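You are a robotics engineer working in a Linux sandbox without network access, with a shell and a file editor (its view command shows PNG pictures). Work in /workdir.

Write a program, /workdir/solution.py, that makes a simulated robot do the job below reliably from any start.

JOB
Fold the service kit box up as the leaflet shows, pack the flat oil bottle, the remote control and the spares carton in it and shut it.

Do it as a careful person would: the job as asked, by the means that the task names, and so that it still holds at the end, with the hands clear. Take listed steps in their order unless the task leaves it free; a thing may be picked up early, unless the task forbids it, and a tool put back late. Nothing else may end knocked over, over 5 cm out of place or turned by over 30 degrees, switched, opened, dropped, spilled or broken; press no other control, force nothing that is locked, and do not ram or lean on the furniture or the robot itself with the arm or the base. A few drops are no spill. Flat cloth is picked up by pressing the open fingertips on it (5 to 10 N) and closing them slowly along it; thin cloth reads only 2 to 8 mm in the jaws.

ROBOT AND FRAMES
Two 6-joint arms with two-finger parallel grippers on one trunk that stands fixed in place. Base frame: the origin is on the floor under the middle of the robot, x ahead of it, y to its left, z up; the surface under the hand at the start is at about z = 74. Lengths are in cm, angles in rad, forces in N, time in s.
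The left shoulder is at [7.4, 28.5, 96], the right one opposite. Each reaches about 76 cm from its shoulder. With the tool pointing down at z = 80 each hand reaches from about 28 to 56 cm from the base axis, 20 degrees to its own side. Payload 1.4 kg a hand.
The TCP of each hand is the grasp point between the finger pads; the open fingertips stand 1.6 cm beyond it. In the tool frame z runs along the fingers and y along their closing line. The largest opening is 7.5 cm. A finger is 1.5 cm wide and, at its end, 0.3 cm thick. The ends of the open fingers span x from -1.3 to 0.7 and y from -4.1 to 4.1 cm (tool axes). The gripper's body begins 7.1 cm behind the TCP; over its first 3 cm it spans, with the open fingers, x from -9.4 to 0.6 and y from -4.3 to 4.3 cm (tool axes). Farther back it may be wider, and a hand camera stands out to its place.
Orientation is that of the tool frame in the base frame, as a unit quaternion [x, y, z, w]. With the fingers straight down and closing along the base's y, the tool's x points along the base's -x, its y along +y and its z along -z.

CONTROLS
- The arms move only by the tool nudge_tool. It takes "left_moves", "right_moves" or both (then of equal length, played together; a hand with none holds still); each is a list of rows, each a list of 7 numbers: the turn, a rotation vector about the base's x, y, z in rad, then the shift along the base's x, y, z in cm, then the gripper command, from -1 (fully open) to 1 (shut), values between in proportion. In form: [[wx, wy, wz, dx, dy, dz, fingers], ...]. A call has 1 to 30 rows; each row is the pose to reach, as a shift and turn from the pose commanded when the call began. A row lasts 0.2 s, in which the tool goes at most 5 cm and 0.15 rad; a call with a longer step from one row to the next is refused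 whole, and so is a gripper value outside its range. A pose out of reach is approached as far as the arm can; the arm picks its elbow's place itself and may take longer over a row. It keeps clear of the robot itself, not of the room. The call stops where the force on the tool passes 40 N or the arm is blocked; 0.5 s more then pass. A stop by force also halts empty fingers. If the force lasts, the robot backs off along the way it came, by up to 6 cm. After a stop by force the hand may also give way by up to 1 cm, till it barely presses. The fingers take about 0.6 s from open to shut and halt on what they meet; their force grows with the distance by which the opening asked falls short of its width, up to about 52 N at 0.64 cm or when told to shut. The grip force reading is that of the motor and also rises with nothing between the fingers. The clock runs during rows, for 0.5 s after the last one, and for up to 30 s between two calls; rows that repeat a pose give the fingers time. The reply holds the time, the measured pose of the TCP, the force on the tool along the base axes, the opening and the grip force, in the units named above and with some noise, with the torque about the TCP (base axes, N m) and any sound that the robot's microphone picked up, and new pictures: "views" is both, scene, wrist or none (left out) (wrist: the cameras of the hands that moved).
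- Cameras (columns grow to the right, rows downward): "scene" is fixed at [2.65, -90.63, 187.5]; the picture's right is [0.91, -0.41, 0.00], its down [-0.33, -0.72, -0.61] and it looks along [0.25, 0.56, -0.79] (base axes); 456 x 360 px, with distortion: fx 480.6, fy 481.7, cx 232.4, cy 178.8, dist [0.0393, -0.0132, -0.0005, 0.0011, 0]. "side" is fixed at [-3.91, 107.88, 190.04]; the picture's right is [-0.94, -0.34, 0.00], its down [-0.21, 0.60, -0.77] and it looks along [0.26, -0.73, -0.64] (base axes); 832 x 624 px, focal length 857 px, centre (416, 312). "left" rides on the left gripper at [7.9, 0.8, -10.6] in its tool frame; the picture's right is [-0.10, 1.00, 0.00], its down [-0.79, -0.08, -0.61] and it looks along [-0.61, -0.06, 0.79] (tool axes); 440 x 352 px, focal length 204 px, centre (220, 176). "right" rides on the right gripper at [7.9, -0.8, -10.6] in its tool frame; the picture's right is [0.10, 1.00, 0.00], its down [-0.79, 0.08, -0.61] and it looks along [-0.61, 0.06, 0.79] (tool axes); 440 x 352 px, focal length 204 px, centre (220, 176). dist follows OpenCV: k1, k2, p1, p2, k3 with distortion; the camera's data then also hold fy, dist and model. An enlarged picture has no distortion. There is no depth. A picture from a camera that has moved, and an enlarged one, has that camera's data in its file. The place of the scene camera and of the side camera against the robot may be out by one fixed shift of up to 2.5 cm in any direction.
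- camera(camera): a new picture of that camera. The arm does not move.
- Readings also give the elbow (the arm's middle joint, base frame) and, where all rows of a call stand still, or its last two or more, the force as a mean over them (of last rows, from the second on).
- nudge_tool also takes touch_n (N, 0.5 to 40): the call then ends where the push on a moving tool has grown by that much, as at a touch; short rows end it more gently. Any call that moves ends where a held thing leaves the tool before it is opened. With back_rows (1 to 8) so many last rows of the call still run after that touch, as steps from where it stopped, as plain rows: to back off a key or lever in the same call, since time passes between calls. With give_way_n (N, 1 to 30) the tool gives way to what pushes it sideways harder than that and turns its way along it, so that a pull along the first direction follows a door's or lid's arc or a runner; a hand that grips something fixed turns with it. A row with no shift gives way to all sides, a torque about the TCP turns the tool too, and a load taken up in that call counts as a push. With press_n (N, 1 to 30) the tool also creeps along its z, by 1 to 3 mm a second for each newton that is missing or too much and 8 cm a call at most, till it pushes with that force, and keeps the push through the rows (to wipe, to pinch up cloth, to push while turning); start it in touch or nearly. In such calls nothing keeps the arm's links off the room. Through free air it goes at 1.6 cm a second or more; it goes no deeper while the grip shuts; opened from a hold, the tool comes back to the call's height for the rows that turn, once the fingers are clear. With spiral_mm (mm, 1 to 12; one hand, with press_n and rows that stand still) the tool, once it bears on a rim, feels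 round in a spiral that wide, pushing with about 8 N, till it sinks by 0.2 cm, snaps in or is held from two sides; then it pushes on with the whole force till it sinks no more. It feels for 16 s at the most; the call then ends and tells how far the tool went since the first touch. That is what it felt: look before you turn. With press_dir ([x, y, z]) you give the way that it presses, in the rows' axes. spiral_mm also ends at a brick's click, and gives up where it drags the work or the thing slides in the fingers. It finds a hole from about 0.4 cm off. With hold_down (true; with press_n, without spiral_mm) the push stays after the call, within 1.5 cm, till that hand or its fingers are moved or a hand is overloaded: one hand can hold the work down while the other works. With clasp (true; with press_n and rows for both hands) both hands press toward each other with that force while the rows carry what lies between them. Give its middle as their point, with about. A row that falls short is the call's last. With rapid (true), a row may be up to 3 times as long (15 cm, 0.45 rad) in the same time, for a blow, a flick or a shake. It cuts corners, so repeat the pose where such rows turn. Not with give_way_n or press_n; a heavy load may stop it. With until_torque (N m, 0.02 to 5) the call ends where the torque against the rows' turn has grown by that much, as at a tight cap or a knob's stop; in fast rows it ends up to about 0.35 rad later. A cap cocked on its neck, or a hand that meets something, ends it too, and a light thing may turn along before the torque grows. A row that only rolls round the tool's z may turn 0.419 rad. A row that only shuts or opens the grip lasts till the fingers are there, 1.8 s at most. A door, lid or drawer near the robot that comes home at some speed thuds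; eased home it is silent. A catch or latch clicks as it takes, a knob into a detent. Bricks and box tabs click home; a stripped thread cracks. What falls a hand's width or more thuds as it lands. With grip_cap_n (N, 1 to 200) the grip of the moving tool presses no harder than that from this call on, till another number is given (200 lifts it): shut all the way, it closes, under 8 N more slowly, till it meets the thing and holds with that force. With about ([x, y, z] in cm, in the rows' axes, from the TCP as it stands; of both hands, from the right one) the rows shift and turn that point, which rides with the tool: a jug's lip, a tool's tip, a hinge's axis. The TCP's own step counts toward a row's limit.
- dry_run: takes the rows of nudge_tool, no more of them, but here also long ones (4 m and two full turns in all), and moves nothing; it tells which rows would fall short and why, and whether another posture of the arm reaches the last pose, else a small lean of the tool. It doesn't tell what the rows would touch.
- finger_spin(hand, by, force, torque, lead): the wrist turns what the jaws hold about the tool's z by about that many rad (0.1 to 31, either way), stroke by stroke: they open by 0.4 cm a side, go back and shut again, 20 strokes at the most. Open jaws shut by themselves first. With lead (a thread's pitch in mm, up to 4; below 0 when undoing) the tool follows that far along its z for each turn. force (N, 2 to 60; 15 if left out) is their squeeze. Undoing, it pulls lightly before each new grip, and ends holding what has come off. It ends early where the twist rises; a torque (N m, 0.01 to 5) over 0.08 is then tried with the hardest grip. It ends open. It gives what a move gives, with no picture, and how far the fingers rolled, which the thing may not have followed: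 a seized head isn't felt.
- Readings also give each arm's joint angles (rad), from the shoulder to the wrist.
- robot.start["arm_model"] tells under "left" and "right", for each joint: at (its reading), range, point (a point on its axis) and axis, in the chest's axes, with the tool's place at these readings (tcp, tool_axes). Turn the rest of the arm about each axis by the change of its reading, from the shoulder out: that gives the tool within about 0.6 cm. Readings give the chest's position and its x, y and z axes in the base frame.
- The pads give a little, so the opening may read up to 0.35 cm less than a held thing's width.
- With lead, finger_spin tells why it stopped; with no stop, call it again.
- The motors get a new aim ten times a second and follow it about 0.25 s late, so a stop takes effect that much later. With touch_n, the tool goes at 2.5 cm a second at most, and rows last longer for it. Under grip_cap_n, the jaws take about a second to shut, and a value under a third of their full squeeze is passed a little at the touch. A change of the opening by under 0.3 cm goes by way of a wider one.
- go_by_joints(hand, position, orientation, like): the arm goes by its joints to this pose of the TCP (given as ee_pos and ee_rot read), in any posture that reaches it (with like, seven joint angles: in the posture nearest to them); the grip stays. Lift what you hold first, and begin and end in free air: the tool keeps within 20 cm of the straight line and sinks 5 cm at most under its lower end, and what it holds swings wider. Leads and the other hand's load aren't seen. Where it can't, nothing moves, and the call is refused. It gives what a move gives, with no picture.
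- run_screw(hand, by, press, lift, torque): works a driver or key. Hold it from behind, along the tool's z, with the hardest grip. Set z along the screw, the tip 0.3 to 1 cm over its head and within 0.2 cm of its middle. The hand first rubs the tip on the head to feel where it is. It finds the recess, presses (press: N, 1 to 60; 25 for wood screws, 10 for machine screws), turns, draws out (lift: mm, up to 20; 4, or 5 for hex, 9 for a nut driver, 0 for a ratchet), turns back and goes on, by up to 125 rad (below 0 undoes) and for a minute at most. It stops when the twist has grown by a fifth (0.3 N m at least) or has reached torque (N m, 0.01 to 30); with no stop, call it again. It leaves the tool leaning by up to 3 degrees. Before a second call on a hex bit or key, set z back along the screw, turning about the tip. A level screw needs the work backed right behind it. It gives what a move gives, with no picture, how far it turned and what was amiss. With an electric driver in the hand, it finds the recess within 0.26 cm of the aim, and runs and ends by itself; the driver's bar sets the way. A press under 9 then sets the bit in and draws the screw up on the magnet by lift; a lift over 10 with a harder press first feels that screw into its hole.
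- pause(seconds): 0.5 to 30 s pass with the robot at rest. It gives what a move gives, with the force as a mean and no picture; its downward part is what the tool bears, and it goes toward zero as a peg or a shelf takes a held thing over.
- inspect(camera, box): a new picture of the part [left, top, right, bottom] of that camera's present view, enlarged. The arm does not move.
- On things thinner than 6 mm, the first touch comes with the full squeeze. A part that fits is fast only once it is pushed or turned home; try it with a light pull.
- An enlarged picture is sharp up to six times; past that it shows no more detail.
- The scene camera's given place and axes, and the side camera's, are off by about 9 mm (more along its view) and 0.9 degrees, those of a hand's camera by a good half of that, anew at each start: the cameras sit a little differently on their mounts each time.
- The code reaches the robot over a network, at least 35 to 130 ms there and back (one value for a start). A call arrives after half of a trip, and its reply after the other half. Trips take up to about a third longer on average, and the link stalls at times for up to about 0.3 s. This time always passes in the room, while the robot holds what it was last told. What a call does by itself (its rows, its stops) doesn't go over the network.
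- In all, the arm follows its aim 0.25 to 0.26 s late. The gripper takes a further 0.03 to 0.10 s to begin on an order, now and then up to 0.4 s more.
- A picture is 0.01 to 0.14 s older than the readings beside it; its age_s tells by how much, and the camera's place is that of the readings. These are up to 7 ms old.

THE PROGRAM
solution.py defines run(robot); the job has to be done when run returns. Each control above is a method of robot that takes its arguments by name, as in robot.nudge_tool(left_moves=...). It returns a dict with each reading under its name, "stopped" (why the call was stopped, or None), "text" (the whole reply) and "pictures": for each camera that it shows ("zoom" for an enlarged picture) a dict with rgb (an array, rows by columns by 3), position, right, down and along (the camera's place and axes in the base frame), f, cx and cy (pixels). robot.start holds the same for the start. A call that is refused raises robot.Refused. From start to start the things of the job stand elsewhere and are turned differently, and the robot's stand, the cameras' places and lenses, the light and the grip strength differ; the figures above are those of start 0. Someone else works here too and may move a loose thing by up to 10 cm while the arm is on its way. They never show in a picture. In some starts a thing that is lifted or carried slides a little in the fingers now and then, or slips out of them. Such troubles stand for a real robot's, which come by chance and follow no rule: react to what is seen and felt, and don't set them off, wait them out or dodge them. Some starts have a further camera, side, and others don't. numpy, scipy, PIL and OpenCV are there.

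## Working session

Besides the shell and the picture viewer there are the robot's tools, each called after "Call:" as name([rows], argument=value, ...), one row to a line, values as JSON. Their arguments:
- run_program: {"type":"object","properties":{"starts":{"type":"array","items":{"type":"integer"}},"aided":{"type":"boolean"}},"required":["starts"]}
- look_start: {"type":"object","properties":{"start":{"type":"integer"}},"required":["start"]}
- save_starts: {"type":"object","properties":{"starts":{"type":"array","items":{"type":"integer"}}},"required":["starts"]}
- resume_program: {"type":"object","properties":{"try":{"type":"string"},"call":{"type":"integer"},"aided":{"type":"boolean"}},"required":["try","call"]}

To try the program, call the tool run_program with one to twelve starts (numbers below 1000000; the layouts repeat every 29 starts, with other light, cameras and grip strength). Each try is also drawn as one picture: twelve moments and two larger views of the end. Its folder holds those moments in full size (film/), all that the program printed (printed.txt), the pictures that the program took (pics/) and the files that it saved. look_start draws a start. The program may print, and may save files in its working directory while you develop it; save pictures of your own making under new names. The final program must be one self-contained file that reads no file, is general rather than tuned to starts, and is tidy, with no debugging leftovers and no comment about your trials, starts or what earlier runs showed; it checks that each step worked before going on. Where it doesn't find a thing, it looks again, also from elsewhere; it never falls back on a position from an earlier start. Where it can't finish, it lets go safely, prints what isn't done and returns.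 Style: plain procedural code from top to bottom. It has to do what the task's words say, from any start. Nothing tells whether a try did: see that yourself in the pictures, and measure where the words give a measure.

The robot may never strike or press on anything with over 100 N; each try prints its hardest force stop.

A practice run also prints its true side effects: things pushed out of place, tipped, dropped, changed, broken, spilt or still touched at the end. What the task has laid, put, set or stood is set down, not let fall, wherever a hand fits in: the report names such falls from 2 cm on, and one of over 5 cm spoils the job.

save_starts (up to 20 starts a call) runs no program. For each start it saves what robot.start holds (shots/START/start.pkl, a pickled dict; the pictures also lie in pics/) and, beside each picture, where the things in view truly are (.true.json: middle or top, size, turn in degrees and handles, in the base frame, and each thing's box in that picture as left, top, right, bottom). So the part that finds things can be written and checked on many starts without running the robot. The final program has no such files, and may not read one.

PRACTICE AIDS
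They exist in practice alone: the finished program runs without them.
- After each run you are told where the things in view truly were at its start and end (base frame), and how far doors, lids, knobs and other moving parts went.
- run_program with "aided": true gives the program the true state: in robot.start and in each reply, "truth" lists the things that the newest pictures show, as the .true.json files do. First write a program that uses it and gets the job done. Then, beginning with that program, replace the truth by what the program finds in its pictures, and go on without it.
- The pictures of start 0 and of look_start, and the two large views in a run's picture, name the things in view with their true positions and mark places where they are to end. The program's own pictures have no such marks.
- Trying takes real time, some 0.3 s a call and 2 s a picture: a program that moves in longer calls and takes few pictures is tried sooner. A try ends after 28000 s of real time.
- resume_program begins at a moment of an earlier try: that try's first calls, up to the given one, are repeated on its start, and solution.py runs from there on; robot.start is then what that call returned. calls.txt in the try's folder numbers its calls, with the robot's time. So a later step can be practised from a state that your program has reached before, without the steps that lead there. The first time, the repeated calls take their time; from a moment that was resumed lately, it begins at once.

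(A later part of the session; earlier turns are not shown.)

```bash
cd /workdir; cat dev/p1_arm.py dev/p2_see.py
```

```text
"""Fold the service kit box, pack it and shut it."""
import itertools
import re

import cv2
import numpy as np
from scipy.ndimage import map_coordinates
from scipy.spatial.distance import cdist
from scipy.spatial.transform import Rotation

HANDS = ('left', 'right')
OTHER = {'left': 'right', 'right': 'left'}
X, Y, Z = np.eye(3)
DEG = np.pi / 180

# Everything the program has learnt so far in this run.
S = {}


class Trouble(Exception):
    """A step that could not be finished."""


# ---------------------------------------------------------------- geometry

def vec(*v):
    return np.array(v, float)


def unit(v):
    return np.asarray(v, float) / np.linalg.norm(v)


def turn(axis, angle=1.0):
    """Rotation matrix of the rotation vector axis * angle."""
    return cv2.Rodrigues(np.asarray(axis, float) * angle)[0]


def rotvec(R):
    return Rotation.from_matrix(R).as_rotvec()


def cross(a, b):
    """Cross product of two vectors, or of two lists of them."""
    return a[..., [1, 2, 0]] * b[..., [2, 0, 1]] - a[..., [2, 0, 1]] * b[..., [1, 2, 0]]


def tool_axes(along, closing):
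    """Tool orientation from the way the fingers point and their closing line."""
    z = unit(along)
    y = unit(closing - z * np.dot(closing, z))
    return np.column_stack([cross(y, z), y, z])


# ---------------------------------------------------------------- the arms

SHOULDER = {'left': vec(6, 30, 96), 'right': vec(6, -30, 96)}
UPPER, FORE, CRANK, WRIST = 26.4, 25.22, 0.2402, 7.4
HAND = vec(4.45, 0, 16.63)
LOW = vec(-2.58, -1.53, 0.04, -1.53, 0.04, -2.05)
HIGH = vec(2.58, 2.05, 3.05, 1.53, 3.10, 2.05)
FRICTION = vec(4, 13, 9, 6, 6, 6) / 1000     # rad by which a joint trails its command
BACKLASH = 0.0022                            # rad by which a link trails its motor
SAG = vec(0, 0.5, 2, 3, 2, 0) / 1000           # rad per N m between motor and link
STIFF = vec(80, 80, 80, 10, 10, 10)          # N m per rad
TIP = 1.6
OPEN = 7.5


def chain(hand, q):
    """TCP, tool axes, and a point and the axis of each joint."""
    R1 = turn(Z, q[0])
    p2 = SHOULDER[hand] + 2 * R1[:, 0]
    lean = lambda a: R1[:, 0] * np.sin(a) + Z * np.cos(a)
    p3 = p2 + UPPER * lean(q[1])
    p4 = p3 + FORE * lean(q[1] + q[2] - CRANK)
    R4 = R1 @ turn(Y, q[1] + q[2] + q[3])
    p5 = p4 + WRIST * R4[:, 2]
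    R = R4 @ turn(X, q[4] - np.pi / 2) @ turn(Z, q[5])
    return (p5 + R @ HAND, R, np.array([SHOULDER[hand], p2, p3, p4, p5, p5]),
            np.array([Z, R1[:, 1], R1[:, 1], R1[:, 1], R4[:, 0], R[:, 2]]))


def solve_arm(hand, p, R):
    """Joint angles for a tool pose, and the room left to the limits (below 0: out of reach)."""
    w = p - R @ HAND - SHOULDER[hand]
    q1 = np.arctan2(w[1], w[0])
    L = turn(Z, -q1) @ R
    pitch = np.arctan2(L[0, 2], L[2, 2]) % (2 * np.pi)
    M = turn(Y, -pitch) @ L
    r, z = np.hypot(w[0], w[1]) - 2 - WRIST * np.sin(pitch), w[2] - WRIST * np.cos(pitch)
    c = (r * r + z * z - UPPER ** 2 - FORE ** 2) / (2 * UPPER * FORE)
    bend = np.arccos(np.clip(c, -1, 1))
    q2 = np.arctan2(r, z) - np.arctan2(FORE * np.sin(bend), UPPER + FORE * np.cos(bend))
    q = vec(q1, q2, bend + CRANK, pitch - q2 - bend - CRANK,
            np.arctan2(-M[1, 2], M[2, 2]) + np.pi / 2, np.arctan2(-M[0, 1], M[0, 0]))
    return q, min((q - LOW).min(), (HIGH - q).min(), 2 * (0.98 - c))


def read_joints(hand, reply):
    """The six joint readings, both arms in the right arm's senses of turn."""
    q = np.array(reply[hand + '_joint angles'], float)[[0, 1, 3, 4, 5, 6]]
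    return q if hand == 'right' else q * vec(-1, 1, 1, 1, -1, -1) + vec(0, 0, 0, 0, np.pi, 0)


def torques(hand, q, goal):
    """Joint torques (N m) of a goal's force, which acts e cm from between the fingertips along their line."""
    p, R, at, axes = chain(hand, q)
    return (cross(p + R @ vec(0, goal['e'], TIP) - at, goal['f']) * axes).sum(1) / 100


def weight_torques(hand, q):
    p, R, at, axes = chain(hand, q)
    links = [(1, (at[1] + at[2]) / 2, 14.4), (2, (at[2] + at[3]) / 2, 9.6), (3, (at[3] + at[4]) / 2, 4.6),
             (4, at[4], 3.9), (5, at[4] + 6.5 * R[:, 2], 6.9)]
    return sum((cross(c - at, -n * Z) * axes).sum(1) * (np.arange(6) <= j) for j, c, n in links) / 100


def link_shift(hand, q, sense, goal):
    """How far the links stand from their motors' readings, apart from the fixed offsets."""
    return SAG * (weight_torques(hand, q) - torques(hand, q, goal)) - BACKLASH * sense


def link_angles(hand):
    """Present joint readings with sag and backlash, but without the fixed offsets."""
    q = read_joints(hand, S['reply'])
    return q + link_shift(hand, q, S['sense'][hand], S['goal'][hand])


def hand_pose(hand):
    """Best knowledge of where the point between the fingertips is, and of the tool's axes."""
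    p, R = chain(hand, link_angles(hand) + S['est'][hand][:6])[:2]
    return p + TIP * R[:, 2], R


def call(name, **args):
    reply = getattr(S['robot'], name)(**args)
    if 'left_joint angles' in reply:
        S['reply'] = reply
    return reply


def start_arms(robot):
    S.update(robot=robot, reply=robot.start, cmd={}, goal={}, sense={}, trim={}, want={})
    for hand in HANDS:
        S['sense'][hand], S['trim'][hand] = np.zeros(6), np.zeros(6)
        S['goal'][hand] = {'f': np.zeros(3), 'w': OPEN, 'e': 0.0}
        resume_from_readings(hand)


def resume_from_readings(hand):
    reply = S['reply']
    S['cmd'][hand] = vec(*reply[hand + '_ee_pos']), Rotation.from_quat(reply[hand + '_ee_rot']).as_matrix()
    S['want'][hand] = read_joints(hand, reply)
    S['trim'][hand] = np.zeros(6)
    S['goal'][hand] = {**S['goal'][hand], 'f': np.zeros(3)}
    S['goal'][hand]['p'], S['goal'][hand]['R'] = hand_pose(hand)


def motor_angles(hand, goal, sense):
    """Joint readings at which the fingertips are truly at the goal."""
    q, room = solve_arm(hand, goal['p'] - TIP * goal['R'][:, 2], goal['R'])
    q = q - S['est'][hand][:6]
    return q - link_shift(hand, q, sense, goal), room


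def blend(a, b, share):
    out = {k: a[k] + share * (b[k] - a[k]) for k in 'pfwe'}
    out['R'] = turn(rotvec(b['R'] @ a['R'].T), share) @ a['R']
    return out


def move(step=2.0, still=1, views=None, **args):
    """Lead one or both hands through goals: dicts of the fingertips' place p, the tool's axes R,
    the opening w and the force f to push with. What a goal leaves out stays as it was."""
    ways = {h: args.pop(h) for h in HANDS if h in args}
    ways = {h: w if isinstance(w, list) else [w] for h, w in ways.items()}
    goals = {h: [S['goal'][h]] for h in ways}
    for i in range(max(map(len, ways.values()))):
        legs = {h: (goals[h][-1], {**goals[h][-1], **(w[i] if i < len(w) else {})}) for h, w in ways.items()}
        n = max(max(np.linalg.norm(b['p'] - a['p']) / step, np.linalg.norm(rotvec(b['R'] @ a['R'].T)) / 0.11,
                    np.linalg.norm(b['f'] - a['f']) / 4, abs(b['w'] - a['w']) / 2.5) for a, b in legs.values())
        n = max(1, int(np.ceil(n - 1e-6)))
        for h, (a, b) in legs.items():
            goals[h] += [blend(a, b, (k + 1) / n) for k in range(n)]
    rows = {h: [] for h in ways}
    for h in ways:
        sense, before = S['sense'][h], motor_angles(h, goals[h][0], 0)[0]
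        for goal in goals[h][1:] + goals[h][-1:] * still:
            q, room = motor_angles(h, goal, 0)
            if room < -0.02:
                raise Trouble('the %s hand cannot reach %s' % (h, np.round(goal['p'], 1)))
            sense, before = np.clip(sense + (q - before) / 0.003, -1, 1), q
            q = q + BACKLASH * sense
            aim = q + FRICTION * sense + torques(h, q, goal) / STIFF + S['trim'][h]
            rows[h].append((goal, sense, q, chain(h, np.clip(aim, LOW + vec(0, 0, 0.3, 0, 0, 0), HIGH))[:2]))
    return play(rows, views, args)


def play(rows, views, args, again=2):
    """Send the rows in calls of 30, with rows put in where a step would be too long.
    A stop lets both hands go slack: a hand that held the card down does so again, and work on the card goes on."""
    last = {h: S['cmd'][h] for h in rows}
    fine = {h: [] for h in rows}
    for row in zip(*rows.values()):
        row = dict(zip(rows, row))
        steps = {h: (r[3][0] - last[h][0], rotvec(r[3][1] @ last[h][1].T)) for h, r in row.items()}
        n = 1 + int(max(max(np.linalg.norm(d) / 4.9, np.linalg.norm(w) / 0.147) for d, w in steps.values()))
        for h, (d, w) in steps.items():
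            fine[h] += [row[h][:3] + ((last[h][0] + d * k / n, turn(w, k / n) @ last[h][1]),) for k in range(1, n + 1)]
            last[h] = row[h][3]
    total = len(next(iter(fine.values())))
    for first in range(0, total, 30):
        more = {'views': views} if views and first + 30 >= total else {}
        for h in fine:
            p0, R0 = S['cmd'][h]
            part = fine[h][first:first + 30]
            more[h + '_moves'] = [[*rotvec(R @ R0.T).tolist(), *(p - p0).tolist(),
                                   float(np.clip(1 - 2 * goal['w'] / OPEN, -1, 1))] for goal, _, _, (p, R) in part]
            S['goal'][h], S['sense'][h], S['want'][h], S['cmd'][h] = part[-1]
        reply = call('nudge_tool', **args, **more)
        if reply['stopped']:
            goals, S['astray'] = dict(S['goal']), True
            for h in HANDS:
                resume_from_readings(h)
            for h in HANDS:
                if h not in fine and goals[h]['f'].any() and again:
                    move(**{h: goals[h]})
            row = re.search(r'row (\d+)', reply['stopped'])
            row = first + int(row.group(1)) - 1 if row else first
            let_slip = 'held thing' in reply['stopped'] and not S.get('carrying')
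            if again > 0 and (let_slip or any(way[row][0]['f'].any() for way in fine.values())):
                return play({h: way[row:] + way[-1:] for h, way in fine.items()}, views, args, again - (0.5 if let_slip else 2))
            break
    return reply


def miss(hand):
    """From the goal to where the fingertips are."""
    return hand_pose(hand)[0] - S['goal'][hand]['p']


def settle(*hands, within=0.12, views=None):
    """In free air: correct the command until the fingertips are at their goal."""
    for _ in range(3):
        off = [h for h in hands if np.linalg.norm(miss(h)) > within]
        if not off:
            break
        for h in off:
            short = S['want'][h] - read_joints(h, S['reply'])
            sense = np.where(np.abs(short) > 0.002, np.sign(short), S['sense'][h])
            S['trim'][h] = np.clip(S['trim'][h] + 0.7 * short * (sense * S['sense'][h] > 0.5), -0.03, 0.03)
            S['sense'][h] = sense
        move(**{h: {} for h in off})


# ---------------------------------------------------------------- the box

CARD = 0.3
# name: parent, a point of the crease, its axis, outline (cm, on the flat blank; y towards the lid)
PANELS = {
    'base': (None, None, None, [(-10.15, -8.15), (10.15, -8.15), (10.15, 8.15), (-10.15, 8.15)]),
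    'front': ('base', (0, -8.15), -X, [(-10.35, -8.15), (-10.35, -12.97), (10.35, -12.97), (10.35, -8.15)]),
    'top': ('front', (0, -12.97), -X, [(-9.9, -12.97), (-9.9, -13.66), (9.9, -13.66), (9.9, -12.97)]),
    'inner': ('top', (0, -13.66), -X, [(-9.9, -13.66), (-9.7, -18.3), (-7.4, -18.3), (-7.25, -18.6), (-4.1, -18.6),
                                       (-3.95, -18.3), (3.95, -18.3), (4.1, -18.6), (7.25, -18.6), (7.4, -18.3),
                                       (9.7, -18.3), (9.9, -13.66)]),
    'back': ('base', (0, 8.15), X, [(10.2, 8.15), (10.2, 12.95), (-10.2, 12.95), (-10.2, 8.15)]),
    'lid': ('back', (0, 12.95), X, [(9.75, 12.95), (9.75, 28.27), (-9.75, 28.27), (-9.75, 12.95)]),
    'flap': ('lid', (0, 28.27), X, [(9.2, 28.27), (8.05, 32.19), (-8.05, 32.19), (-9.2, 28.27)]),
}
for side, sign in (('+', 1), ('-', -1)):
    for name, parent, point, axis, outline in (
            ('side', 'base', (10.15, 0), -sign * Y, [(10.15, -7.85), (14.97, -7.85), (14.97, 7.85), (10.15, 7.85)]),
            ('ear', 'side' + side, (0, -7.82), -X,
             [(10.55, -7.82), (10.55, -13.8), (13.85, -13.8), (14.85, -12.1), (14.85, -7.82)]),
            ('rear', 'side' + side, (0, 7.82), X,
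             [(14.85, 7.82), (14.85, 11.6), (13.85, 13.35), (10.55, 13.35), (10.55, 7.82)]),
            ('wing', 'lid', (9.7, 0), -sign * Y,
             [(9.7, 13.5), (10.8, 13.7), (12, 14.8), (13, 16.4), (13.75, 18), (13.75, 26), (9.7, 27.6)])):
        PANELS[name + side] = (parent, (sign * point[0], point[1]), axis, [(sign * x, y) for x, y in outline[::sign]])
CREASES = list(PANELS)[1:]


def cut_edges():
    """Points on the cut edges of each panel, with the outward direction there."""
    outlines = {n: np.float32(p[3]) for n, p in PANELS.items()}
    found = []
    for name, outline in outlines.items():
        for a, b in zip(outline, np.roll(outline, -1, 0)):
            length = np.linalg.norm(b - a)
            out = vec(b[1] - a[1], a[0] - b[0]) / length
            for share in np.linspace(0.12, 0.88, int(length * 1.6)) if length > 1.5 else []:
                p = a + share * (b - a)
                if all(cv2.pointPolygonTest(o, tuple(p + 0.6 * out), False) < 0 for o in outlines.values()):
                    found.append((list(PANELS).index(name), *p, 0, *out, 0))
    found = np.array(found)
    return found[:, 0].astype(int), found[:, 1:4], found[:, 4:]


EDGE_PANEL, EDGE_POINT, EDGE_OUT = cut_edges()


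def box_frame(est=None):
    """Middle of the base's underside, and the box's axes."""
    box = (est or S['est'])['box']
    return vec(box[0], box[1], (est or S['est'])['table'][0]), turn(Z, box[2])


def on_box(x, y, z=0.0):
    origin, axes = box_frame()
    return origin + axes @ vec(x, y, z)


def box_dir(x, y, z=0.0):
    return box_frame()[1] @ vec(x, y, z)


def angle(name):
    return S['est'][name][0] / DEG


def with_angles(angles):
    """The estimates with some creases at other angles (degrees)."""
    return {**S['est'], **{name: vec(a * DEG) for name, a in angles.items()}}


def expect(angles):
    S['est'] = with_angles(angles)


def panel_frames(est):
    """For each panel the rotation and shift from the flat blank to the base frame."""
    origin, axes = box_frame(est)
    frames = {'base': (axes, origin + Z * CARD / 2)}
    for name in CREASES:
        parent, point, axis, _ = PANELS[name]
        R, t = frames[parent]
        fold = turn(axis, est[name][0])
        frames[name] = R @ fold, t + R @ (vec(*point, 0) - fold @ vec(*point, 0))
    return frames


# ---------------------------------------------------------------- seeing

MAP_X, MAP_Y = np.arange(10, 90, 0.5), np.arange(-70, 62, 0.5)
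FINGERTIP = vec(0.47, 3.9, 1.57)
# How far each unknown may be out before any picture is taken.
ARM_DOUBT = vec(0.012, 0.02, 0.025, 0.04, 0.04, 0.04, 0.5, 0.25, 0.5, 0.007, 0.007, 0.005)
PLAY = vec(1, 1.5, 2, 2.5, 2, 2.5) / 1000


def picture_axes(pic):
    return np.column_stack([pic['right'], pic['down'], pic['along']])


def take_view(camera, pic):
    """A picture with what is needed to place its camera."""
    view = {'camera': camera, 'rgb': pic['rgb'], 'f': vec(pic['f'], pic.get('fy', pic['f'])),
            'centre': vec(pic['cx'], pic['cy']) - 0.5, 'at': vec(*pic['position']), 'axes': picture_axes(pic)}
    if pic.get('dist') is not None and np.any(pic['dist']):
        K = np.array([[view['f'][0], 0, view['centre'][0]], [0, view['f'][1], view['centre'][1]], [0, 0, 1]])
        view['rgb'] = cv2.undistort(np.ascontiguousarray(pic['rgb']), K, np.array(pic['dist'], float))
    if camera in HANDS:
        view['q'] = link_angles(camera)
        view['opening'] = S['reply'][camera + '_grip_width']
    return view


def look(camera):
    return take_view(camera, call('camera', camera=camera)['pictures'][camera])


def mount(hand, est):
    at, axes = S['mount'][hand]
    return at + est[hand][6:9], turn(est[hand][9:]) @ axes


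def camera_pose(view, est, play=0):
    camera = view['camera']
    if camera not in HANDS:
        return view['at'] + est[camera][:3], turn(est[camera][3:]) @ view['axes']
    p, R = chain(camera, view['q'] + est[camera][:6] + play)[:2]
    at, axes = mount(camera, est)
    return p + R @ at, R @ axes


def project(view, pose, points):
    local = (points - pose[0]) @ pose[1]
    return view['f'] * local[..., :2] / np.maximum(local[..., 2:], 0.5) + view['centre']


def sample(image, pixels, **args):
    return map_coordinates(image, [pixels[..., 1], pixels[..., 0]], order=1, **args)


def start_estimates(start):
    S['est'] = {'box': np.zeros(3), 'table': vec(74), 'scene': np.zeros(6), 'side': np.zeros(6),
                'left': np.zeros(12), 'right': np.zeros(12), **{name: np.zeros(1) for name in CREASES}}
    S.update(mount={}, items={}, felt={}, dip={}, far=np.full(len(MAP_Y), 200.0), scene=take_view('scene', start['pictures']['scene']))
    for hand in HANDS:
        R = Rotation.from_quat(start[hand + '_ee_rot']).as_matrix()
        pic = start['pictures'][hand]
        S['mount'][hand] = R.T @ (vec(*pic['position']) - start[hand + '_ee_pos']), R.T @ picture_axes(pic)


def edge_points(est):
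    """The cut edges' points on the card's inner face, a step outward and a step along, in the base frame."""
    frames = list(panel_frames(est).values())
    R, t = np.array([f[0] for f in frames])[EDGE_PANEL], np.array([f[1] for f in frames])[EDGE_PANEL]
    place = lambda v: np.einsum('nij,nj->ni', R, v)
    return place(EDGE_POINT + Z * CARD / 2) + t, place(EDGE_OUT), place(cross(Z, EDGE_OUT))


def match_edges(view, est, play, reach):
    """For each edge point, the place nearby where card gives way to something else."""
    if 'warm' not in view:
        rgb = view['rgb'].astype(np.float32)
        view['warm'] = cv2.GaussianBlur(rgb[..., 0] - rgb[..., 2], (0, 0), 0.6)
        grey = rgb.mean(2)
        dark = (grey < 0.55 * np.median(grey[view['warm'] >= np.percentile(view['warm'], 90)])).astype(np.uint8)
        view['hidden'] = cv2.dilate(cv2.erode(dark, None, iterations=3), None, iterations=6).astype(np.float32)
    pose = camera_pose(view, est, play)
    points, out, along = edge_points(est)
    at = project(view, pose, points)
    d = project(view, pose, points + 0.1 * along) - at
    normal = np.c_[-d[:, 1], d[:, 0]] / (np.linalg.norm(d, axis=1)[:, None] + 1e-9)
    normal *= np.sign(((project(view, pose, points + 0.1 * out) - at) * normal).sum(1))[:, None]
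    line = at[:, None] + normal[:, None] * np.arange(-reach - 1, reach + 1.01, 0.25)[:, None]
    warm = sample(view['warm'], line, mode='nearest')
    drop = (warm[:, :-8] - warm[:, 8:]) * (sample(view['hidden'], line, cval=1)[:, 4:-4] < 0.01)
    best, strength = drop.argmax(1), drop.max(1)
    good = (strength > max(0.35 * np.percentile(strength, 92), 6)) & (best > 0) & (best < drop.shape[1] - 1)
    return np.flatnonzero(good), line[good, best[good] + 4], normal[good]


def adjust(views, doubt, reaches, prior=None, extra=None, play_doubt=PLAY):
    """Fit the unknowns named in doubt (name: standard deviations) to the edges seen in the views.
    Returns the new estimates, and for each view the number of edge points that agree."""
    prior = prior or S['est']
    names = list(doubt)
    scale = np.concatenate([doubt[n] for n in names] + [play_doubt] * len(views))
    cuts = np.cumsum([len(doubt[n]) for n in names])

    def unpack(x):
        parts = np.split(x * scale, cuts)
        return {**S['est'], **{n: prior[n] + d for n, d in zip(names, parts)}}, parts[-1].reshape(-1, 6)

    def errors(x, only=None):
        est, play = unpack(x)
        points = edge_points(est)[0]
        out = [((project(v, camera_pose(v, est, play[i]), points[m[0]]) - m[1]) * m[2]).sum(1)
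               if only in (None, i) else now[i] for i, (v, m) in enumerate(zip(views, matches))]
        return out + [extra(est) if extra else np.zeros(0)]

    x = np.concatenate([S['est'][n] - prior[n] for n in names] + [np.zeros(6 * len(views))]) / scale
    for reach in reaches:
        est, play = unpack(x)
        matches = [match_edges(v, est, play[i], reach) for i, v in enumerate(views)]
        now = errors(x)
        e = np.concatenate(now)
        J = np.column_stack([np.concatenate(errors(x + 1e-3 * d, (k - cuts[-1]) // 6 if k >= cuts[-1] else None)) - e
                             for k, d in enumerate(np.eye(len(x)))]) / 1e-3
        noise, edge, dx = max(0.5, reach / 5), np.arange(len(e)) < len(e) - len(now[-1]), np.zeros(len(x))
        for _ in range(6):
            weight = np.where(edge, 0.2 / (noise ** 2 + (e + J @ dx) ** 2), 1)
            dx = -np.linalg.solve(J.T @ (J * weight[:, None]) + np.eye(len(x)), J.T @ (weight * e) + x)
        x = x + dx
    return unpack(x)[0], [int((np.abs(e) < 1).sum()) for e in errors(x)[:-1]]


def find_fingertips(hand, views):
    """Pixels of the two open fingertips, from pictures with different things behind them."""
    grey = np.median([v['rgb'].astype(np.float32).mean(2) for v in views], 0)
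    at, axes = S['mount'][hand]
    found = []
    for sign in (-1, 1):
        u, v = np.int32(project(views[0], (at, axes), FINGERTIP * vec(1, sign, 1)))
        patch = cv2.resize(grey[v - 16:v + 24, u - 20:u + 20], None, fx=5, fy=5, interpolation=cv2.INTER_CUBIC)
        dark = (patch < (np.percentile(patch[-40:], 15) + np.median(patch[:60])) / 2).astype(np.uint8)
        labels = cv2.connectedComponents(cv2.morphologyEx(dark, cv2.MORPH_OPEN, np.ones((7, 7))))[1]
        rows, cols = np.nonzero(labels == np.bincount(labels[-1][labels[-1] > 0], minlength=2).argmax())
        top = rows.min()
        found.append(vec(u - 20 + (cols[rows < top + 8].mean() - 2) / 5, v - 16 + (top - 2.5) / 5))
    return np.array(found)


def calibrate(views):
    """Joint offsets, camera mounts and the blank's place from pictures of the flat blank."""
    start = dict(S['est'])
    tips = {h: find_fingertips(h, [v for v in views if v['camera'] == h]) for h in HANDS}
    lens = {v['camera']: v for v in views}

    def tip_errors(est):
        both = np.array([FINGERTIP * vec(1, -1, 1), FINGERTIP])
        return np.concatenate([(project(lens[h], mount(h, est), both) - tips[h]).ravel() / 0.4 for h in HANDS])

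    doubt = {'box': vec(2, 2, 0.05), 'table': vec(0.3), 'left': ARM_DOUBT, 'right': ARM_DOUBT}
    S['est'], agree = adjust(views, doubt, (28, 22, 16, 12, 8, 5, 3, 2), start, tip_errors)
    S['tips'] = tips
    return agree
```

```bash
cd /workdir; cat dev/p3_setup.py; cat dev/d0.py
```

```text
# ---------------------------------------------------------------- getting about

def by_joints(hand, goal, via=5, start=None):
    """Goals along the joint-space line from the present goal."""
    start = start or S['goal'][hand]
    ends = [solve_arm(hand, g['p'] - TIP * g['R'][:, 2], g['R'])[0] for g in (start, {**start, **goal})]
    way = []
    for share in np.linspace(0, 1, via + 1)[1:]:
        p, R = chain(hand, ends[0] + share * (ends[1] - ends[0]))[:2]
        way.append({**goal, 'p': p + TIP * R[:, 2], 'R': R})
    return way


def outward(hand, p):
    """Level direction from the shoulder to a point."""
    return unit((p - SHOULDER[hand]) * vec(1, 1, 0))


def natural(hand, p, lean=0.0, roll=0.0, swing=0.0):
    """Fingers down at p, leaning away from the shoulder and to its left, rolled about their axis."""
    out = outward(hand, p)
    left = cross(Z, out)
    return turn(left, -lean) @ turn(out, swing) @ tool_axes(-Z, left) @ turn(Z, roll)


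def rest(hand):
    p = SHOULDER[hand] + vec(24, 2 if hand == 'left' else -2, -2)
    return {'p': p, 'R': natural(hand, p), 'f': np.zeros(3)}


def room(hand, goal):
    return solve_arm(hand, goal['p'] - TIP * goal['R'][:, 2], goal['R'])[1]


def viewpoint(hand, target, roll, swing, height):
    """A goal from which the hand's camera has the target a little above the fingertips in its picture."""
    best = None
    for lean in np.arange(-0.3, 0.71, 0.1):
        p = target + height * Z
        for _ in range(3):
            R = natural(hand, p, lean, roll, swing)
            eye, sight = R @ vec(7.9, 0, -12.2), R @ vec(-0.45, 0, 0.89)
            p = target + sight * (height + eye[2]) / sight[2] - eye
        goal = {'p': p, 'R': R, 'w': OPEN}
        score = min(room(hand, goal), 0.2) * 5 - abs(lean) * 0.3
        if best is None or score > best[0]:
            best = score, goal
    return best[1]


def survey():
    """Both hands look at the flat blank from several postures."""
    views = []
    for hand in HANDS:
        move(step=4, **{OTHER[hand]: by_joints(OTHER[hand], rest(OTHER[hand]))})
        for roll, swing, height, y in ((0, 0, 18, 7), (1.2, 0.25, 11, 2), (0.2, -0.35, 9, 10), (-1.2, -0.1, 14, 7), (-0.4, 0.35, 9, 0)):
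            goal = viewpoint(hand, on_box(0, y), roll, swing, height)
            if room(hand, goal) > 0.03:
                reply = move(step=4, views='wrist', **{hand: by_joints(hand, goal)})
                views.append(take_view(hand, reply['pictures'][hand]))
    agree = calibrate(views)
    for hand in HANDS:
        S['goal'][hand]['p'], S['goal'][hand]['R'] = hand_pose(hand)
    return agree


# Corners of the gripper's body and of the camera, and balls round them, from the fingertips in tool axes.
HULL = np.array([(x, y, z) for x in (-9.4, 0.6) for y in (-4.3, 4.3) for z in (-8.7, -14)]
                + [(x, y, z) for x in (6, 10) for y in (-3, 3) for z in (-11.5, -15)])
BODY = np.array([(-2, 2, -10.5, 3), (-2, -2, -10.5, 3), (-7, 2, -10.5, 3), (-7, -2, -10.5, 3), (-4.8, 0, -14, 5.8),
                 (3, 0, -13, 1.5), (8.3, 0, -12.7, 2.5)])
FINGER = np.array([(0, 0.1, -0.3, 0.5), (-0.3, 0.2, -1.5, 0.8), (-1.3, 0.2, -1.8, 0.6), (-0.3, 0.3, -3, 0.8), (-1.4, 0.3, -3, 0.7),
                   (-2.5, 0.3, -3.2, 0.7), (-0.6, 0.7, -5, 1.1), (-2.3, 0.7, -5, 1), (-3.9, 0.7, -5, 1), (-1, 1.2, -7, 1.5),
                   (-3.5, 1.2, -7, 1.5), (-5.7, 1.2, -7, 1.5), (-7.9, 1.2, -7.3, 1.4)])


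def arm_balls(hand, goal, commanded=False):
    """Middles and radii of balls that hold the arm at a goal, or at the command that gives the goal's force."""
    q = solve_arm(hand, goal['p'] - TIP * goal['R'][:, 2], goal['R'])[0]
    p, R, at, _ = chain(hand, q + torques(hand, q, goal) / STIFF if commanded else q)
    arm = [at[4]] + [at[3] + share * (at[2] - at[3]) for share in (0, 0.25, 0.5, 0.75, 1)]
    finger = FINGER + vec(0, goal['w'] / 2, 0, 0)
    tool = np.vstack([BODY, finger, finger * vec(1, -1, 1, 1)])
    return np.vstack([p + (tool[:, :3] + TIP * Z) @ R.T, arm]), np.r_[tool[:, 3], 6.8, [6] * 5]


def card_balls(*changes):
    """Small balls all over those parts of the card that stand up, now and with the given angles changed."""
    points = [np.full((1, 3), 999.0)]
    for change in ({},) + changes:
        for name, (R, t) in panel_frames(with_angles(change)).items():
            low, high = np.min(PANELS[name][3], 0), np.max(PANELS[name][3], 0)
            grid = np.meshgrid(*[np.linspace(a, b, int(b - a) + 2) for a, b in zip(low, high)], [0])
            points.append(np.reshape(grid, (3, -1)).T @ R.T + t)
    points = np.vstack(points)
    points = points[points[:, 2] > S['est']['table'][0] + 1.5]
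    return points, np.full(len(points), 0.3)


def gap(a, b):
    return (cdist(a[0], b[0]) - a[1][:, None] - b[1]).min()


def away_from(balls, point):
    """The balls apart from those level with a point or below it that lie close by."""
    keep = (np.linalg.norm(balls[0] - point, axis=1) > 6) | (balls[0][:, 2] > point[2] + 0.3)
    return balls[0][keep], balls[1][keep]


def swept(hand, goals):
    balls = [arm_balls(hand, goal) for goal in goals] + [arm_balls(hand, goal, True) for goal in goals if np.any(goal['f'])]
    return tuple(map(np.concatenate, zip(*balls)))


def margin(hand, goal):
    """Room to the joint limits, the bench, the leaflet and the robot's own stand; above 0 the goal can be used."""
    q, left = solve_arm(hand, goal['p'] - TIP * goal['R'][:, 2], goal['R'])
    if left < 0.03:
        return left - 0.03
    p, _, at, _ = chain(hand, q)
    if np.any(goal['f']):
        aim = q + torques(hand, q, goal) / STIFF
        left = min(left, (aim - LOW).min(), (HIGH - aim).min(), (11.8 - np.linalg.norm(chain(hand, aim)[0] - p)) / 10)
    hull = goal['p'] + HULL @ goal['R'].T
    points, radius = np.vstack([hull, at[3:5]]), np.r_[np.full(len(hull), 1.5), 5.5, 5.5]
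    stand = np.maximum.reduce([points[:, 0] - 15, points[:, 2] - 89.3, np.abs(points[:, 1]) - 42]) - radius
    heights = hull[:, 2] - S['est']['table'][0]
    leaflet = np.interp(hull[:, 1], MAP_Y, S['far']) + 0.35 * heights - hull[:, 0] - 1.5
    return min(left - 0.03, stand.min() / 20, (heights.min() - 1) / 20, leaflet.min() / 10)


def ranked(hand, way, options, cost):
    """The options whose way(hand, *option) the hand can follow, as (merit, option, goals), best first."""
    found = []
    for option in itertools.product(*options):
        goals, least = way(hand, *option), 0.2
        for goal in goals:
            least = min(least, margin(hand, goal))
            if least < 0:
                break
        else:
            found.append((least - cost(hand, *option), option, goals))
    return sorted(found, key=lambda f: -f[0])


def choose(way, options, cost, hands=HANDS):
    """The hand and the options that suit a way best and keep its body off the card."""
    card = card_balls()
    found = [(*f, hand) for hand in hands for f in ranked(hand, way, options, cost)]
    for _, option, goals, hand in sorted(found, key=lambda f: -f[0]):
        if all(gap(arm_balls(hand, goal), away_from(card, goal['p'])) > 0 for goal in goals):
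            return hand, option
    raise Trouble('no hand can reach the work')


def aim(tip, R, w=0.0, finger=0, f=(0, 0, 0)):
    """The goal that puts one fingertip (1 or -1; 0 for their middle) at tip."""
    return {'p': tip - finger * w / 2 * R[:, 1], 'R': R, 'w': w, 'e': finger * w / 2, 'f': vec(*f)}


def above(hand, goal, height):
    """A goal raised, and leant outward as far as the arm needs for that."""
    p = goal['p'] + height * Z
    tries = [{**goal, 'p': p, 'R': turn(cross(outward(hand, p), Z), lean) @ goal['R'], 'f': np.zeros(3)}
             for lean in np.arange(0, 0.5, 0.06)]
    return next((g for g in tries if room(hand, g) > 0.04), tries[0])


def choose_pair(way, options, cost, spots, force, *changes):
    """A hand and options for the work, and the goal with which the other hand holds the card down meanwhile.
    spots lists (price, point) where it may do so."""
    def holding(hand, spot, lean, roll, swing):
        return [aim(spots[spot][1], natural(hand, spots[spot][1], lean, roll, swing), f=-force * Z)]

    best, card = (-np.inf, None), card_balls(*changes)
    spots = [spot for spot in spots if spot[1][0] > S['edge'] + 2]
    for hand in HANDS:
        works = ranked(hand, way, options, cost)[:40]
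        holds = works and ranked(OTHER[hand], holding,
                                 (range(len(spots)), (-0.15, 0.05, 0.25, 0.45, 0.7), np.arange(-1.6, 1.7, 0.8), (-0.5, -0.25, 0, 0.25, 0.5)),
                                 lambda hand, spot, lean, roll, swing: spots[spot][0] + 0.4 * (lean ** 2 + swing ** 2))
        holds = [(h[0], h[2][0], arm_balls(OTHER[hand], h[2][0])) for h in holds]
        holds = [h for h in holds if gap(h[2], away_from(card, h[1]['p'])) > 1]
        for merit, option, goals in works:
            busy = swept(hand, goals + [above(hand, goals[0], 7), above(hand, goals[-1], 7)])
            for worth, hold, still in holds:
                if merit + worth <= best[0]:
                    break
                free = gap(busy, still)
                if free > 2.5 and merit + worth + min(free - 5, 0) / 30 > best[0]:
                    best = merit + worth + min(free - 5, 0) / 30, (hand, option, hold)
    if best[1] is None:
        raise Trouble('the two hands cannot reach the work together')
    return best[1]


def joints_of(hand, goal):
    return solve_arm(hand, goal['p'] - TIP * goal['R'][:, 2], goal['R'])[0]


def route(hand, now, goal, other):
    """The best of a few ways through free air, and how clear it keeps of the other arm's balls."""
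    a, b, home = joints_of(hand, now), joints_of(hand, goal), joints_of(hand, rest(hand))
    floor = min(now['p'][2], goal['p'][2]) - 1
    mix = lambda q, r, joints: np.where(np.isin(np.arange(6), joints), r, q)
    best = None
    for stops in ([], [mix(a, b, [5])], [mix(b, a, [5])], [mix(home, a, [5]), mix(home, b, [5])],
                  [mix(a, home, [1, 2, 3]), mix(b, home, [1, 2, 3])], [mix(a, home, [0]), mix(b, home, [0])]):
        way = []
        for q, r in zip([a] + stops, stops + [b]):
            for share in np.linspace(0, 1, 2 + int(np.abs((r - q) * vec(7, 7, 6, 4, 4, 3)).max()))[1:]:
                p, R = chain(hand, q + share * (r - q))[:2]
                way.append(above(hand, {**goal, 'p': p + TIP * R[:, 2], 'R': R}, max(floor - (p + TIP * R[:, 2])[2], 0)))
        way[-1] = goal
        clear = gap(swept(hand, way), other) - 9 * (min(margin(hand, g) for g in way) < -0.03)
        if best is None or clear > best[0] + 0.1:
            best = clear, way
        if clear > 1.5:
            break
    return best


def over_card(hand, way):
    """The goals, raised where the card stands high near them."""
    card, raised = card_balls()[0], []
    for goal in way:
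        top = card[np.linalg.norm(card[:, :2] - goal['p'][:2], axis=1) < 9, 2].max(initial=0)
        raised.append(above(hand, goal, max(top + 2.2 - goal['p'][2], 0)))
    return raised


def fly(ways, views=None):
    """Lead the hands along their ways through free air, and over whatever card stands up."""
    ways = {hand: over_card(hand, [S['goal'][hand]] + way) + way[-1:] for hand, way in ways.items()}
    for hand, way in ways.items():
        ways[hand] = [b for a, b in zip([S['goal'][hand]] + way, way) if np.linalg.norm(a['R'] - b['R']) + np.linalg.norm(a['p'] - b['p']) > 0.05] or way[-1:]
    reply = move(step=4.5, views=views, **ways)
    for hand, way in ways.items():
        if 'held thing' in (reply['stopped'] or '') and S.get('carrying'):
            raise Trouble('what the %s hand held has slipped out' % hand)
        if reply['stopped'] or np.linalg.norm(miss(hand)) > 1.5:
            say('fly', hand, miss(hand))
            resume_from_readings(hand)
            reply = move(views=views, **{hand: [above(hand, S['goal'][hand], 2), way[-1]]})
            if reply['stopped'] or np.linalg.norm(miss(hand)) > 1.5:
                resume_from_readings(hand)
                raise Trouble('the %s hand did not get through' % hand)
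    return reply


def travel(hand, goal, views=None):
    """Through free air to a goal, clear of the other arm."""
    now = {**S['goal'][hand], 'f': np.zeros(3)}
    clear, way = route(hand, now, {**now, **goal}, arm_balls(OTHER[hand], S['goal'][OTHER[hand]]))
    if clear < 0: say('route', hand, clear)
    return fly({hand: way}, views)


def withdraw():
    """The hands go back to their resting places together, keeping their rolls.
    After a stop their commands are known only roughly, so they are set anew there."""
    ways = {}
    for hand in HANDS:
        p, R = chain(hand, np.r_[joints_of(hand, rest(hand))[:5], joints_of(hand, S['goal'][hand])[5]])[:2]
        if np.linalg.norm(p + TIP * R[:, 2] - S['goal'][hand]['p']) > 1:
            ways[hand] = by_joints(hand, {'p': p + TIP * R[:, 2], 'R': R, 'f': np.zeros(3)})
    if ways:
        fly(ways)
    if S.pop('astray', False):
        for hand in HANDS:
            p, R = S['cmd'][hand]
            call('go_by_joints', hand=hand, position=p.tolist(), orientation=Rotation.from_matrix(R).as_quat().tolist(),
                 like=list(S['reply'][hand + '_joint angles']))
            S['trim'][hand] = np.zeros(6)


def back_off(hand, length):
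    """Let the force go and draw the hand back along its fingers."""
    goal = S['goal'][hand]
    move(**{hand: [{'f': np.zeros(3)}, above(hand, {**goal, 'p': goal['p'] - length * goal['R'][:, 2]}, 0)]})


def release():
    """After a mishap: stop pushing, set down what is held, let go and lift both hands."""
    for hand in HANDS:
        p, R = hand_pose(hand)
        width = S['reply'][hand + '_grip_width']
        move(**{hand: {'p': p, 'R': R, 'f': np.zeros(3)}})
        if S.get('carrying') == hand and width > 1.5:
            move(step=1, touch_n=8, **{hand: above(hand, S['goal'][hand], S['est']['table'][0] + 0.5 - p[2])})
        move(still=2, grip_cap_n=200, **{hand: {'w': min(width + 1.5, OPEN) if width > 0.1 else 0}})
    S['carrying'] = None
    for hand in sorted(HANDS, key=lambda hand: -S['goal'][hand]['p'][2]):
        low = S['est']['table'][0] + 13 - S['goal'][hand]['p'][2]
        if low > 0:
            move(**{hand: above(hand, S['goal'][hand], low)})


def fingertip(hand):
    """Where the fingertip that does the work is."""
    p, R = hand_pose(hand)
    return p + S['goal'][hand]['e'] * R[:, 1]


def lacking(hand):
    """How far the working fingertip is short of its goal, and the force that would make that up in free air."""
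    goal = S['goal'][hand]
    short = goal['p'] + goal['e'] * goal['R'][:, 1] - fingertip(hand)
    lever = np.column_stack([torques(hand, S['want'][hand], {**goal, 'f': d}) for d in np.eye(3)])
    return short, np.linalg.solve(100 * lever.T @ (lever / STIFF[:, None]), short)


def capped(v, most):
    return v * min(1, most / (np.linalg.norm(v) + 1e-9))


def push(hand, goals, most=14, gain=0.6):
    """Along the goals one by one, adding to their forces what the fingertip turns out to need."""
    more = np.zeros(3)
    for goal in goals:
        if move(step=0.7, views=V, **{hand: {**goal, 'f': capped(goal['f'] + more, most)}})['stopped']:
            raise Trouble('the %s hand was stopped while pushing' % hand)
        short, force = lacking(hand)
        trace(hand)
        if np.linalg.norm(short) > 3.5:
            move(**{hand: {'f': np.zeros(3)}})
            raise Trouble('the %s hand lost its touch' % hand)
        more = S['goal'][hand]['f'] - goal['f'] + gain * force


def take_hold(hand, hold):
    travel(hand, above(hand, hold, 7))
    move(still=2, **{hand: [above(hand, hold, 0.5), above(hand, hold, 0.2), hold]})
    if np.linalg.norm(miss(hand)) > 1.6:
        raise Trouble('the %s hand did not come down on the card' % hand)


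def let_go(hand):
    move(**{hand: [{'f': np.zeros(3)}, above(hand, S['goal'][hand], 7)]})


def spots_at(xs, ys, best=(0, 0), price=0.01):
    """Places on the card to hold it down at, dearer the farther they lie from the best one."""
    return [(price * np.hypot(x - best[0], y - best[1]), on_box(x, y, CARD)) for x in xs for y in ys]


# ---------------------------------------------------------------- looking

def wrist_views(reply):
    return [take_view(hand, pic) for hand, pic in reply['pictures'].items() if hand in HANDS]


def scene_view():
    """The scene camera's picture of the box, enlarged."""
    scene = S['scene']
    corners = np.array([on_box(x, y, z) for x in (-17, 17) for y in (-20, 34) for z in (0, 8)])
    pixels = np.clip(project(scene, camera_pose(scene, S['est']), corners), 0, scene['rgb'].shape[1::-1])
    if np.ptp(pixels, axis=0).min() < 30:
        return []
    box = [int(v) for v in (*pixels.min(0), *pixels.max(0))]
    return [take_view('scene', call('inspect', camera='scene', box=box)['pictures']['zoom'])]


def look_around(stations):
    """Both hands look over the bench from stations (x, y to the hand's own side, lean, turn outward)."""
    views = []
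    for x, y, lean, swing in stations:
        ways = {}
        for hand, sign in zip(HANDS, (1, -1)):
            R = turn(Z, sign * swing) @ turn(Y, -lean) @ tool_axes(-Z, Y)
            ways[hand] = by_joints(hand, {'p': vec(x, sign * y, S['est']['table'][0] + 27), 'R': R, 'w': 0.0})
        views += wrist_views(fly(ways, 'wrist'))
    return views


def observe(name=None):
    """The hands look along the box from its two ends, and the estimates follow what they see."""
    withdraw()
    views, ways = scene_view(), {}
    for end, y in ((-1, -18), (1, 32)):
        def way(hand, back, lean):
            R = tool_axes(box_dir(0, -0.3 * end, -1) + lean * X, box_dir(end, 0))
            return over_card(hand, [{'p': on_box(0, y, 22) - back * X, 'R': R, 'w': 0.0, 'f': np.zeros(3)}])

        hand = 'left' if box_dir(0, end)[1] > 0 else 'right'
        found = ranked(hand, way, ((0, 5, 10, 15), (0, 0.25, 0.5)), lambda hand, back, lean: 0.05 * back + lean)
        if found:
            ways[hand] = by_joints(hand, found[0][2][0])
    views += wrist_views(fly(ways, 'wrist')) if ways else []
    S['views'] = views
    track(views, name)


def until(done, name, step, *args, tries=4):
    """Do a step, look at what came of it, and go on till it has worked. name is the panel that it bends."""
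    for attempt in range(tries + 1):
        if done():
            return
        if attempt == tries:
            raise Trouble('%s did not work' % ' '.join([step.__name__.replace('_', ' ')] + [a for a in args if isinstance(a, str)]))
        try:
            step(*args)
        except Trouble as why:
            print('Trying again:', why)
            say('TROUBLE', why)
            release()
        observe(name)

# ======== development harness
import pickle, time, traceback, base64
LOG = []
MOCK = False
V = None
LAST = 'wrist'
TRIES = 2
VAR = (1, 2.5)
AID = {'blank', 'bench', 'item', 'track'}
_call = call
def call(name, **args):
    r = _call(name, **args)
    S['n'] = S.get('n', 0) + 1
    rec = {k: v for k, v in r.items() if k not in ('pictures', 'text')}
    rec['pics'] = {c: {a: b for a, b in p.items() if a != 'rgb'} for c, p in (r.get('pictures') or {}).items()}
    if not MOCK:
        for c, p in (r.get('pictures') or {}).items():
            cv2.imwrite('c%03d_%s.png' % (S['n'], c), p['rgb'][:, :, ::-1])
        LOG.append((S['n'], name, args, rec, pickle.dumps({k: v for k, v in S.items() if k not in ('robot', 'reply', 'views', 'scene', 'free', 'T') and not k.startswith('_')})))
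    T = things(r); S.setdefault('T', {}).update(T)
    if r.get('stopped'): say('STOP', r['stopped'][:110])
    snd = [l for l in r['text'].split('\n') if l and name == 'nudge_tool' and not l.startswith(('left_', 'right_', 'chest', 'time_s')) and 'joints allow' not in l and 'stops so far' not in l and not r.get('stopped')]
    if snd: say('NOTE', snd)
    return r
_take_view = take_view
def take_view(camera, pic):
    v = _take_view(camera, pic) if 'rgb' in pic else {}
    v['n'] = S.get('n', 0)
    return v
def note(kind, **data):
    if not MOCK: LOG.append((S.get('n', 0), kind, data, {}, pickle.dumps({k: v for k, v in S.items() if k not in ('robot', 'reply', 'views', 'scene', 'free') and not k.startswith('_')})))
def ids(views): return [(v['n'], v.get('camera')) for v in views]
def say(*a):
    with open('out.txt', 'a') as f: f.write('[%d] ' % S.get('n', 0) + ' '.join(str(np.round(x, 2)) if isinstance(x, (np.ndarray, float)) else str(tuple(round(float(y), 2) if isinstance(y, float) else y for y in x)) if isinstance(x, (tuple, list)) else str(x) for x in a) + '\n')
NAMES = {'left side': 'side-', 'right side': 'side+', 'left front ear': 'ear-', 'right front ear': 'ear+', 'left back ear': 'rear-', 'right back ear': 'rear+', 'front wall': 'front', 'wall top': 'top', 'inner wall': 'inner', 'back wall': 'back', 'lid': 'lid', 'lid flap': 'flap', 'left lid wing': 'wing-', 'right lid wing': 'wing+', 'flat oil bottle': 'oil bottle'}
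def things(r):
    out = {}
    for x in r.get('truth') or []:
        n = x['name'].replace('service kit ', '').replace('box ', '')
        if NAMES.get(n, n) in PANELS or NAMES.get(n, n) in ITEMS or n == 'box': out[NAMES.get(n, n)] = x
    return out
def true_box(T):
    b = T['box']; a = np.radians(b['yaw']); num = []
    for n in ('front', 'back'):
        if n in T: num.append((vec(*T[n]['pivot']) - b['centre']) * (1 if n == 'back' else -1))
    for n in ('side+', 'side-'):
        if n in T: num.append(turn(Z, np.pi / 2) @ (vec(*T[n]['pivot']) - b['centre']) * (1 if n == 'side+' else -1))
    if num:
        d = np.sum(num, 0); a2 = np.arctan2(-d[0], d[1]); a += np.clip((a2 - a + np.pi) % (2 * np.pi) - np.pi, -.009, .009)
    return vec(*b['centre'][:2], a)
def hinges(r, T=None):
    T = T or things(r); out = []
    for n in CREASES + ['box']:
        if n in T:
            t = '%s=%.0f' % (n, T[n]['now']) if n != 'box' else 'box %s %s t%s' % (T['box']['centre'], T['box']['yaw'], T['box']['tilt'])
            if t.replace('-0', '0') != S.setdefault('_h', {}).get(n, n + '=0'): out.append(t)
            S['_h'][n] = t.replace('-0', '0')
    return ' '.join(out)
def peek(tag='', rad=16):
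    if MOCK or 'side' not in S['cams']: return
    p = S['cams']['side']; L = (on_box(0, 0, 3) - p['position']) @ picture_axes(p); u, v = p['f'] * L[:2] / L[2] + [p['cx'], p['cy']]; s = p['f'] * rad / L[2]
    r = call('inspect', camera='side', box=[int(max(0, u - s * 1.3)), int(max(0, v - s)), int(min(832, u + s * 1.3)), int(min(624, v + s))]); say(tag, 'peek', hinges(r))
def run(robot):
    np.set_printoptions(suppress=True, linewidth=200)
    try:
        if RESUME:
            S.update(pickle.loads(base64.b64decode(RESUME))); S['robot'] = robot; S['reply'] = robot.start
            if 'scene' not in S: S['scene'] = _take_view('scene', {**S['cams']['scene'], 'rgb': np.zeros((360, 456, 3), 'u1')})
            if 'edge' in S: S['free'] = true_free()
        else:
            if not MOCK: pickle.dump({k: v for k, v in robot.start.items()}, open('start.pkl', 'wb'))
            S['cams'] = {c: {a: b for a, b in p.items() if a != 'rgb'} for c, p in robot.start['pictures'].items()}
            S['T'] = things(robot.start)
        main(robot)
    except Exception:
        say(traceback.format_exc())
    finally:
        say('END', S['reply']['time_s'])
        if not MOCK: pickle.dump(LOG, open('log.pkl', 'wb'))
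def held(hold): return (*(box_frame()[1].T @ (hold['p'] - on_box(0, 0)))[:2], *hold['R'][:2, 2])
def trace(h, tag=''):
    if MOCK: return
    r = S['reply']; o, A = box_frame(); g = S['goal'][h]; R = hand_pose(h)[1]
    f = lambda v, k=1: ','.join('%.*f' % (k, x) for x in v)
    z = A.T @ R[:, 2]; want = g['p'] + g['e'] * g['R'][:, 1]
    say(tag, h[0].upper(), f(A.T @ (want - o)), 'miss', f(A.T @ (fingertip(h) - want)), 'tilt', f(np.degrees(np.arctan2(z[:2], -z[2])), 0), 'w', r[h + '_grip_width'], '%.0fN' % r[h + '_finger_force'],
        'f', f(A.T @ g['f'], 0), 'F', f(A.T @ vec(*r.get(h + '_mean force', r[h + '_ft_force'])), 0), hinges(r))
# ---- truth in place of seeing
LAYOUT = [(48.9, -0.1), (47.8, 7.6), (40.8, -7.7), (46.6, -1.6), (46.8, 1.0), (44.8, -10.8), (48.4, -14.9), (41.3, -7.9), (46.2, -12.2), (41.1, -7.5), (45.5, -19.4), (33.7, -17.7), (39.0, -18.0), (41.3, -12.5), (47.6, -1.7), (47.0, -3.3), (49.7, -14.3), (45.3, -8.2), (47.5, -9.7), (38.1, 8.0), (43.0, -7.5), (51.2, -11.6), (41.1, 8.3), (38.4, -16.5), (46.2, -6.3), (50.3, -16.5), (52.7, 5.4), (37.8, -1.9), (44.3, -2.1)]
EDGES = [23,23,21,25,31,23,25,21,22,22,27,19,17,30,25,31,27,28,29,23,23,33,23,18,28,22,31,17,25]
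FEET = [(70,-2,72,-34),(66,-8,76,26),(56,36,65,-4),(71,29,73,-12),(76,4,80,36),(68,27,72,-12),(66,-26,70,12),(60,-30,72,5),(69,-38,69,5),(64,15,66,-24),(72,20,78,-20),(53,14,67,-25),(59,27,65,-15),(72,22,74,-22),(66,23,73,-15),(71,15,77,-30),(70,20,76,-20),(73,6,73,-32),(70,-7,72,30),(63,-30,72,8),(62,31,73,-8),(71,17,79,-22),(63,21,69,-12),(55,-22,60,20),(70,-22,78,15),(65,10,66,-28),(72,11,76,-28),(60,18,70,-14),(66,0,74,35)]
def gauged(b):
    g, at = S['gauge'], S['anchor']
    return np.r_[(turn(Z, g[2]) @ vec(*(b[:2] - at[:2]), 0))[:2] + at[:2] + g[:2], b[2] + g[2]]
def true_free():
    x, y = np.meshgrid(MAP_X, MAP_Y, indexing='ij')
    return (x > S['edge'] + 1) & (x < S['far'][None] - 2) & (y > -48) & (y < 42) & ((y < 32) | (x < 42))
def find_blank(views):
    note('find_blank', views=ids(views))
    S['anchor'] = true_box(S['T']); S['est']['box'] = S['anchor'].copy(); S['gauge'] = np.zeros(3)
    S['lay'] = int(np.argmin(np.linalg.norm(np.array(LAYOUT) - S['anchor'][:2], axis=1)))
    return True
_survey = survey
def survey():
    if not MOCK: say('agree', _survey())
    S['gauge'] = S['est']['box'] - S['anchor']; say('layout', S.get('lay'), 'gauge', S['gauge'], S['est']['table'])
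def map_bench(views):
    note('map_bench', views=ids(views))
    S['edge'] = EDGES[S['lay']] + S['gauge'][0]; x0, y0, x1, y1 = FEET[S['lay']]
    ends = sorted([(y0, x0), (y1, x1)])
    S['far'] = np.where((MAP_Y > ends[0][0] - 2) & (MAP_Y < ends[1][0] + 2), np.interp(MAP_Y, *zip(*ends)), 200.0)
    S['free'] = true_free()
def find_item(name, views, near=None):
    note('find_item', name=name, views=ids(views), near=near)
    if MOCK and near is not None: return near.copy()
    if MOCK and S['items'].get(name) is not None: return S['items'][name]
    if not views or name not in S['T']: return None
    x = S['T'][name]; b = gauged(vec(*x['centre'][:2], np.radians(x['yaw'])))
    if near is not None: say('item', name, b - near, 'z', x['centre'][2], 'tilt', x['tilt'])
    return b
def track(views, name):
    note('track', name=name, views=ids(views))
    if MOCK: return
    T = S['T']; b = gauged(true_box(T)); b[2] = S['est']['box'][2] + (b[2] - S['est']['box'][2] + np.pi) % (2 * np.pi) - np.pi
    S['est']['box'] = b
    expect({n: T[n]['now'] for n in CREASES if n in T})
    say('SEEN t=%.0f' % S['reply']['time_s'], b, ' '.join('%s=%.0f' % (n, angle(n)) for n in CREASES if abs(angle(n)) > 1.5))
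```

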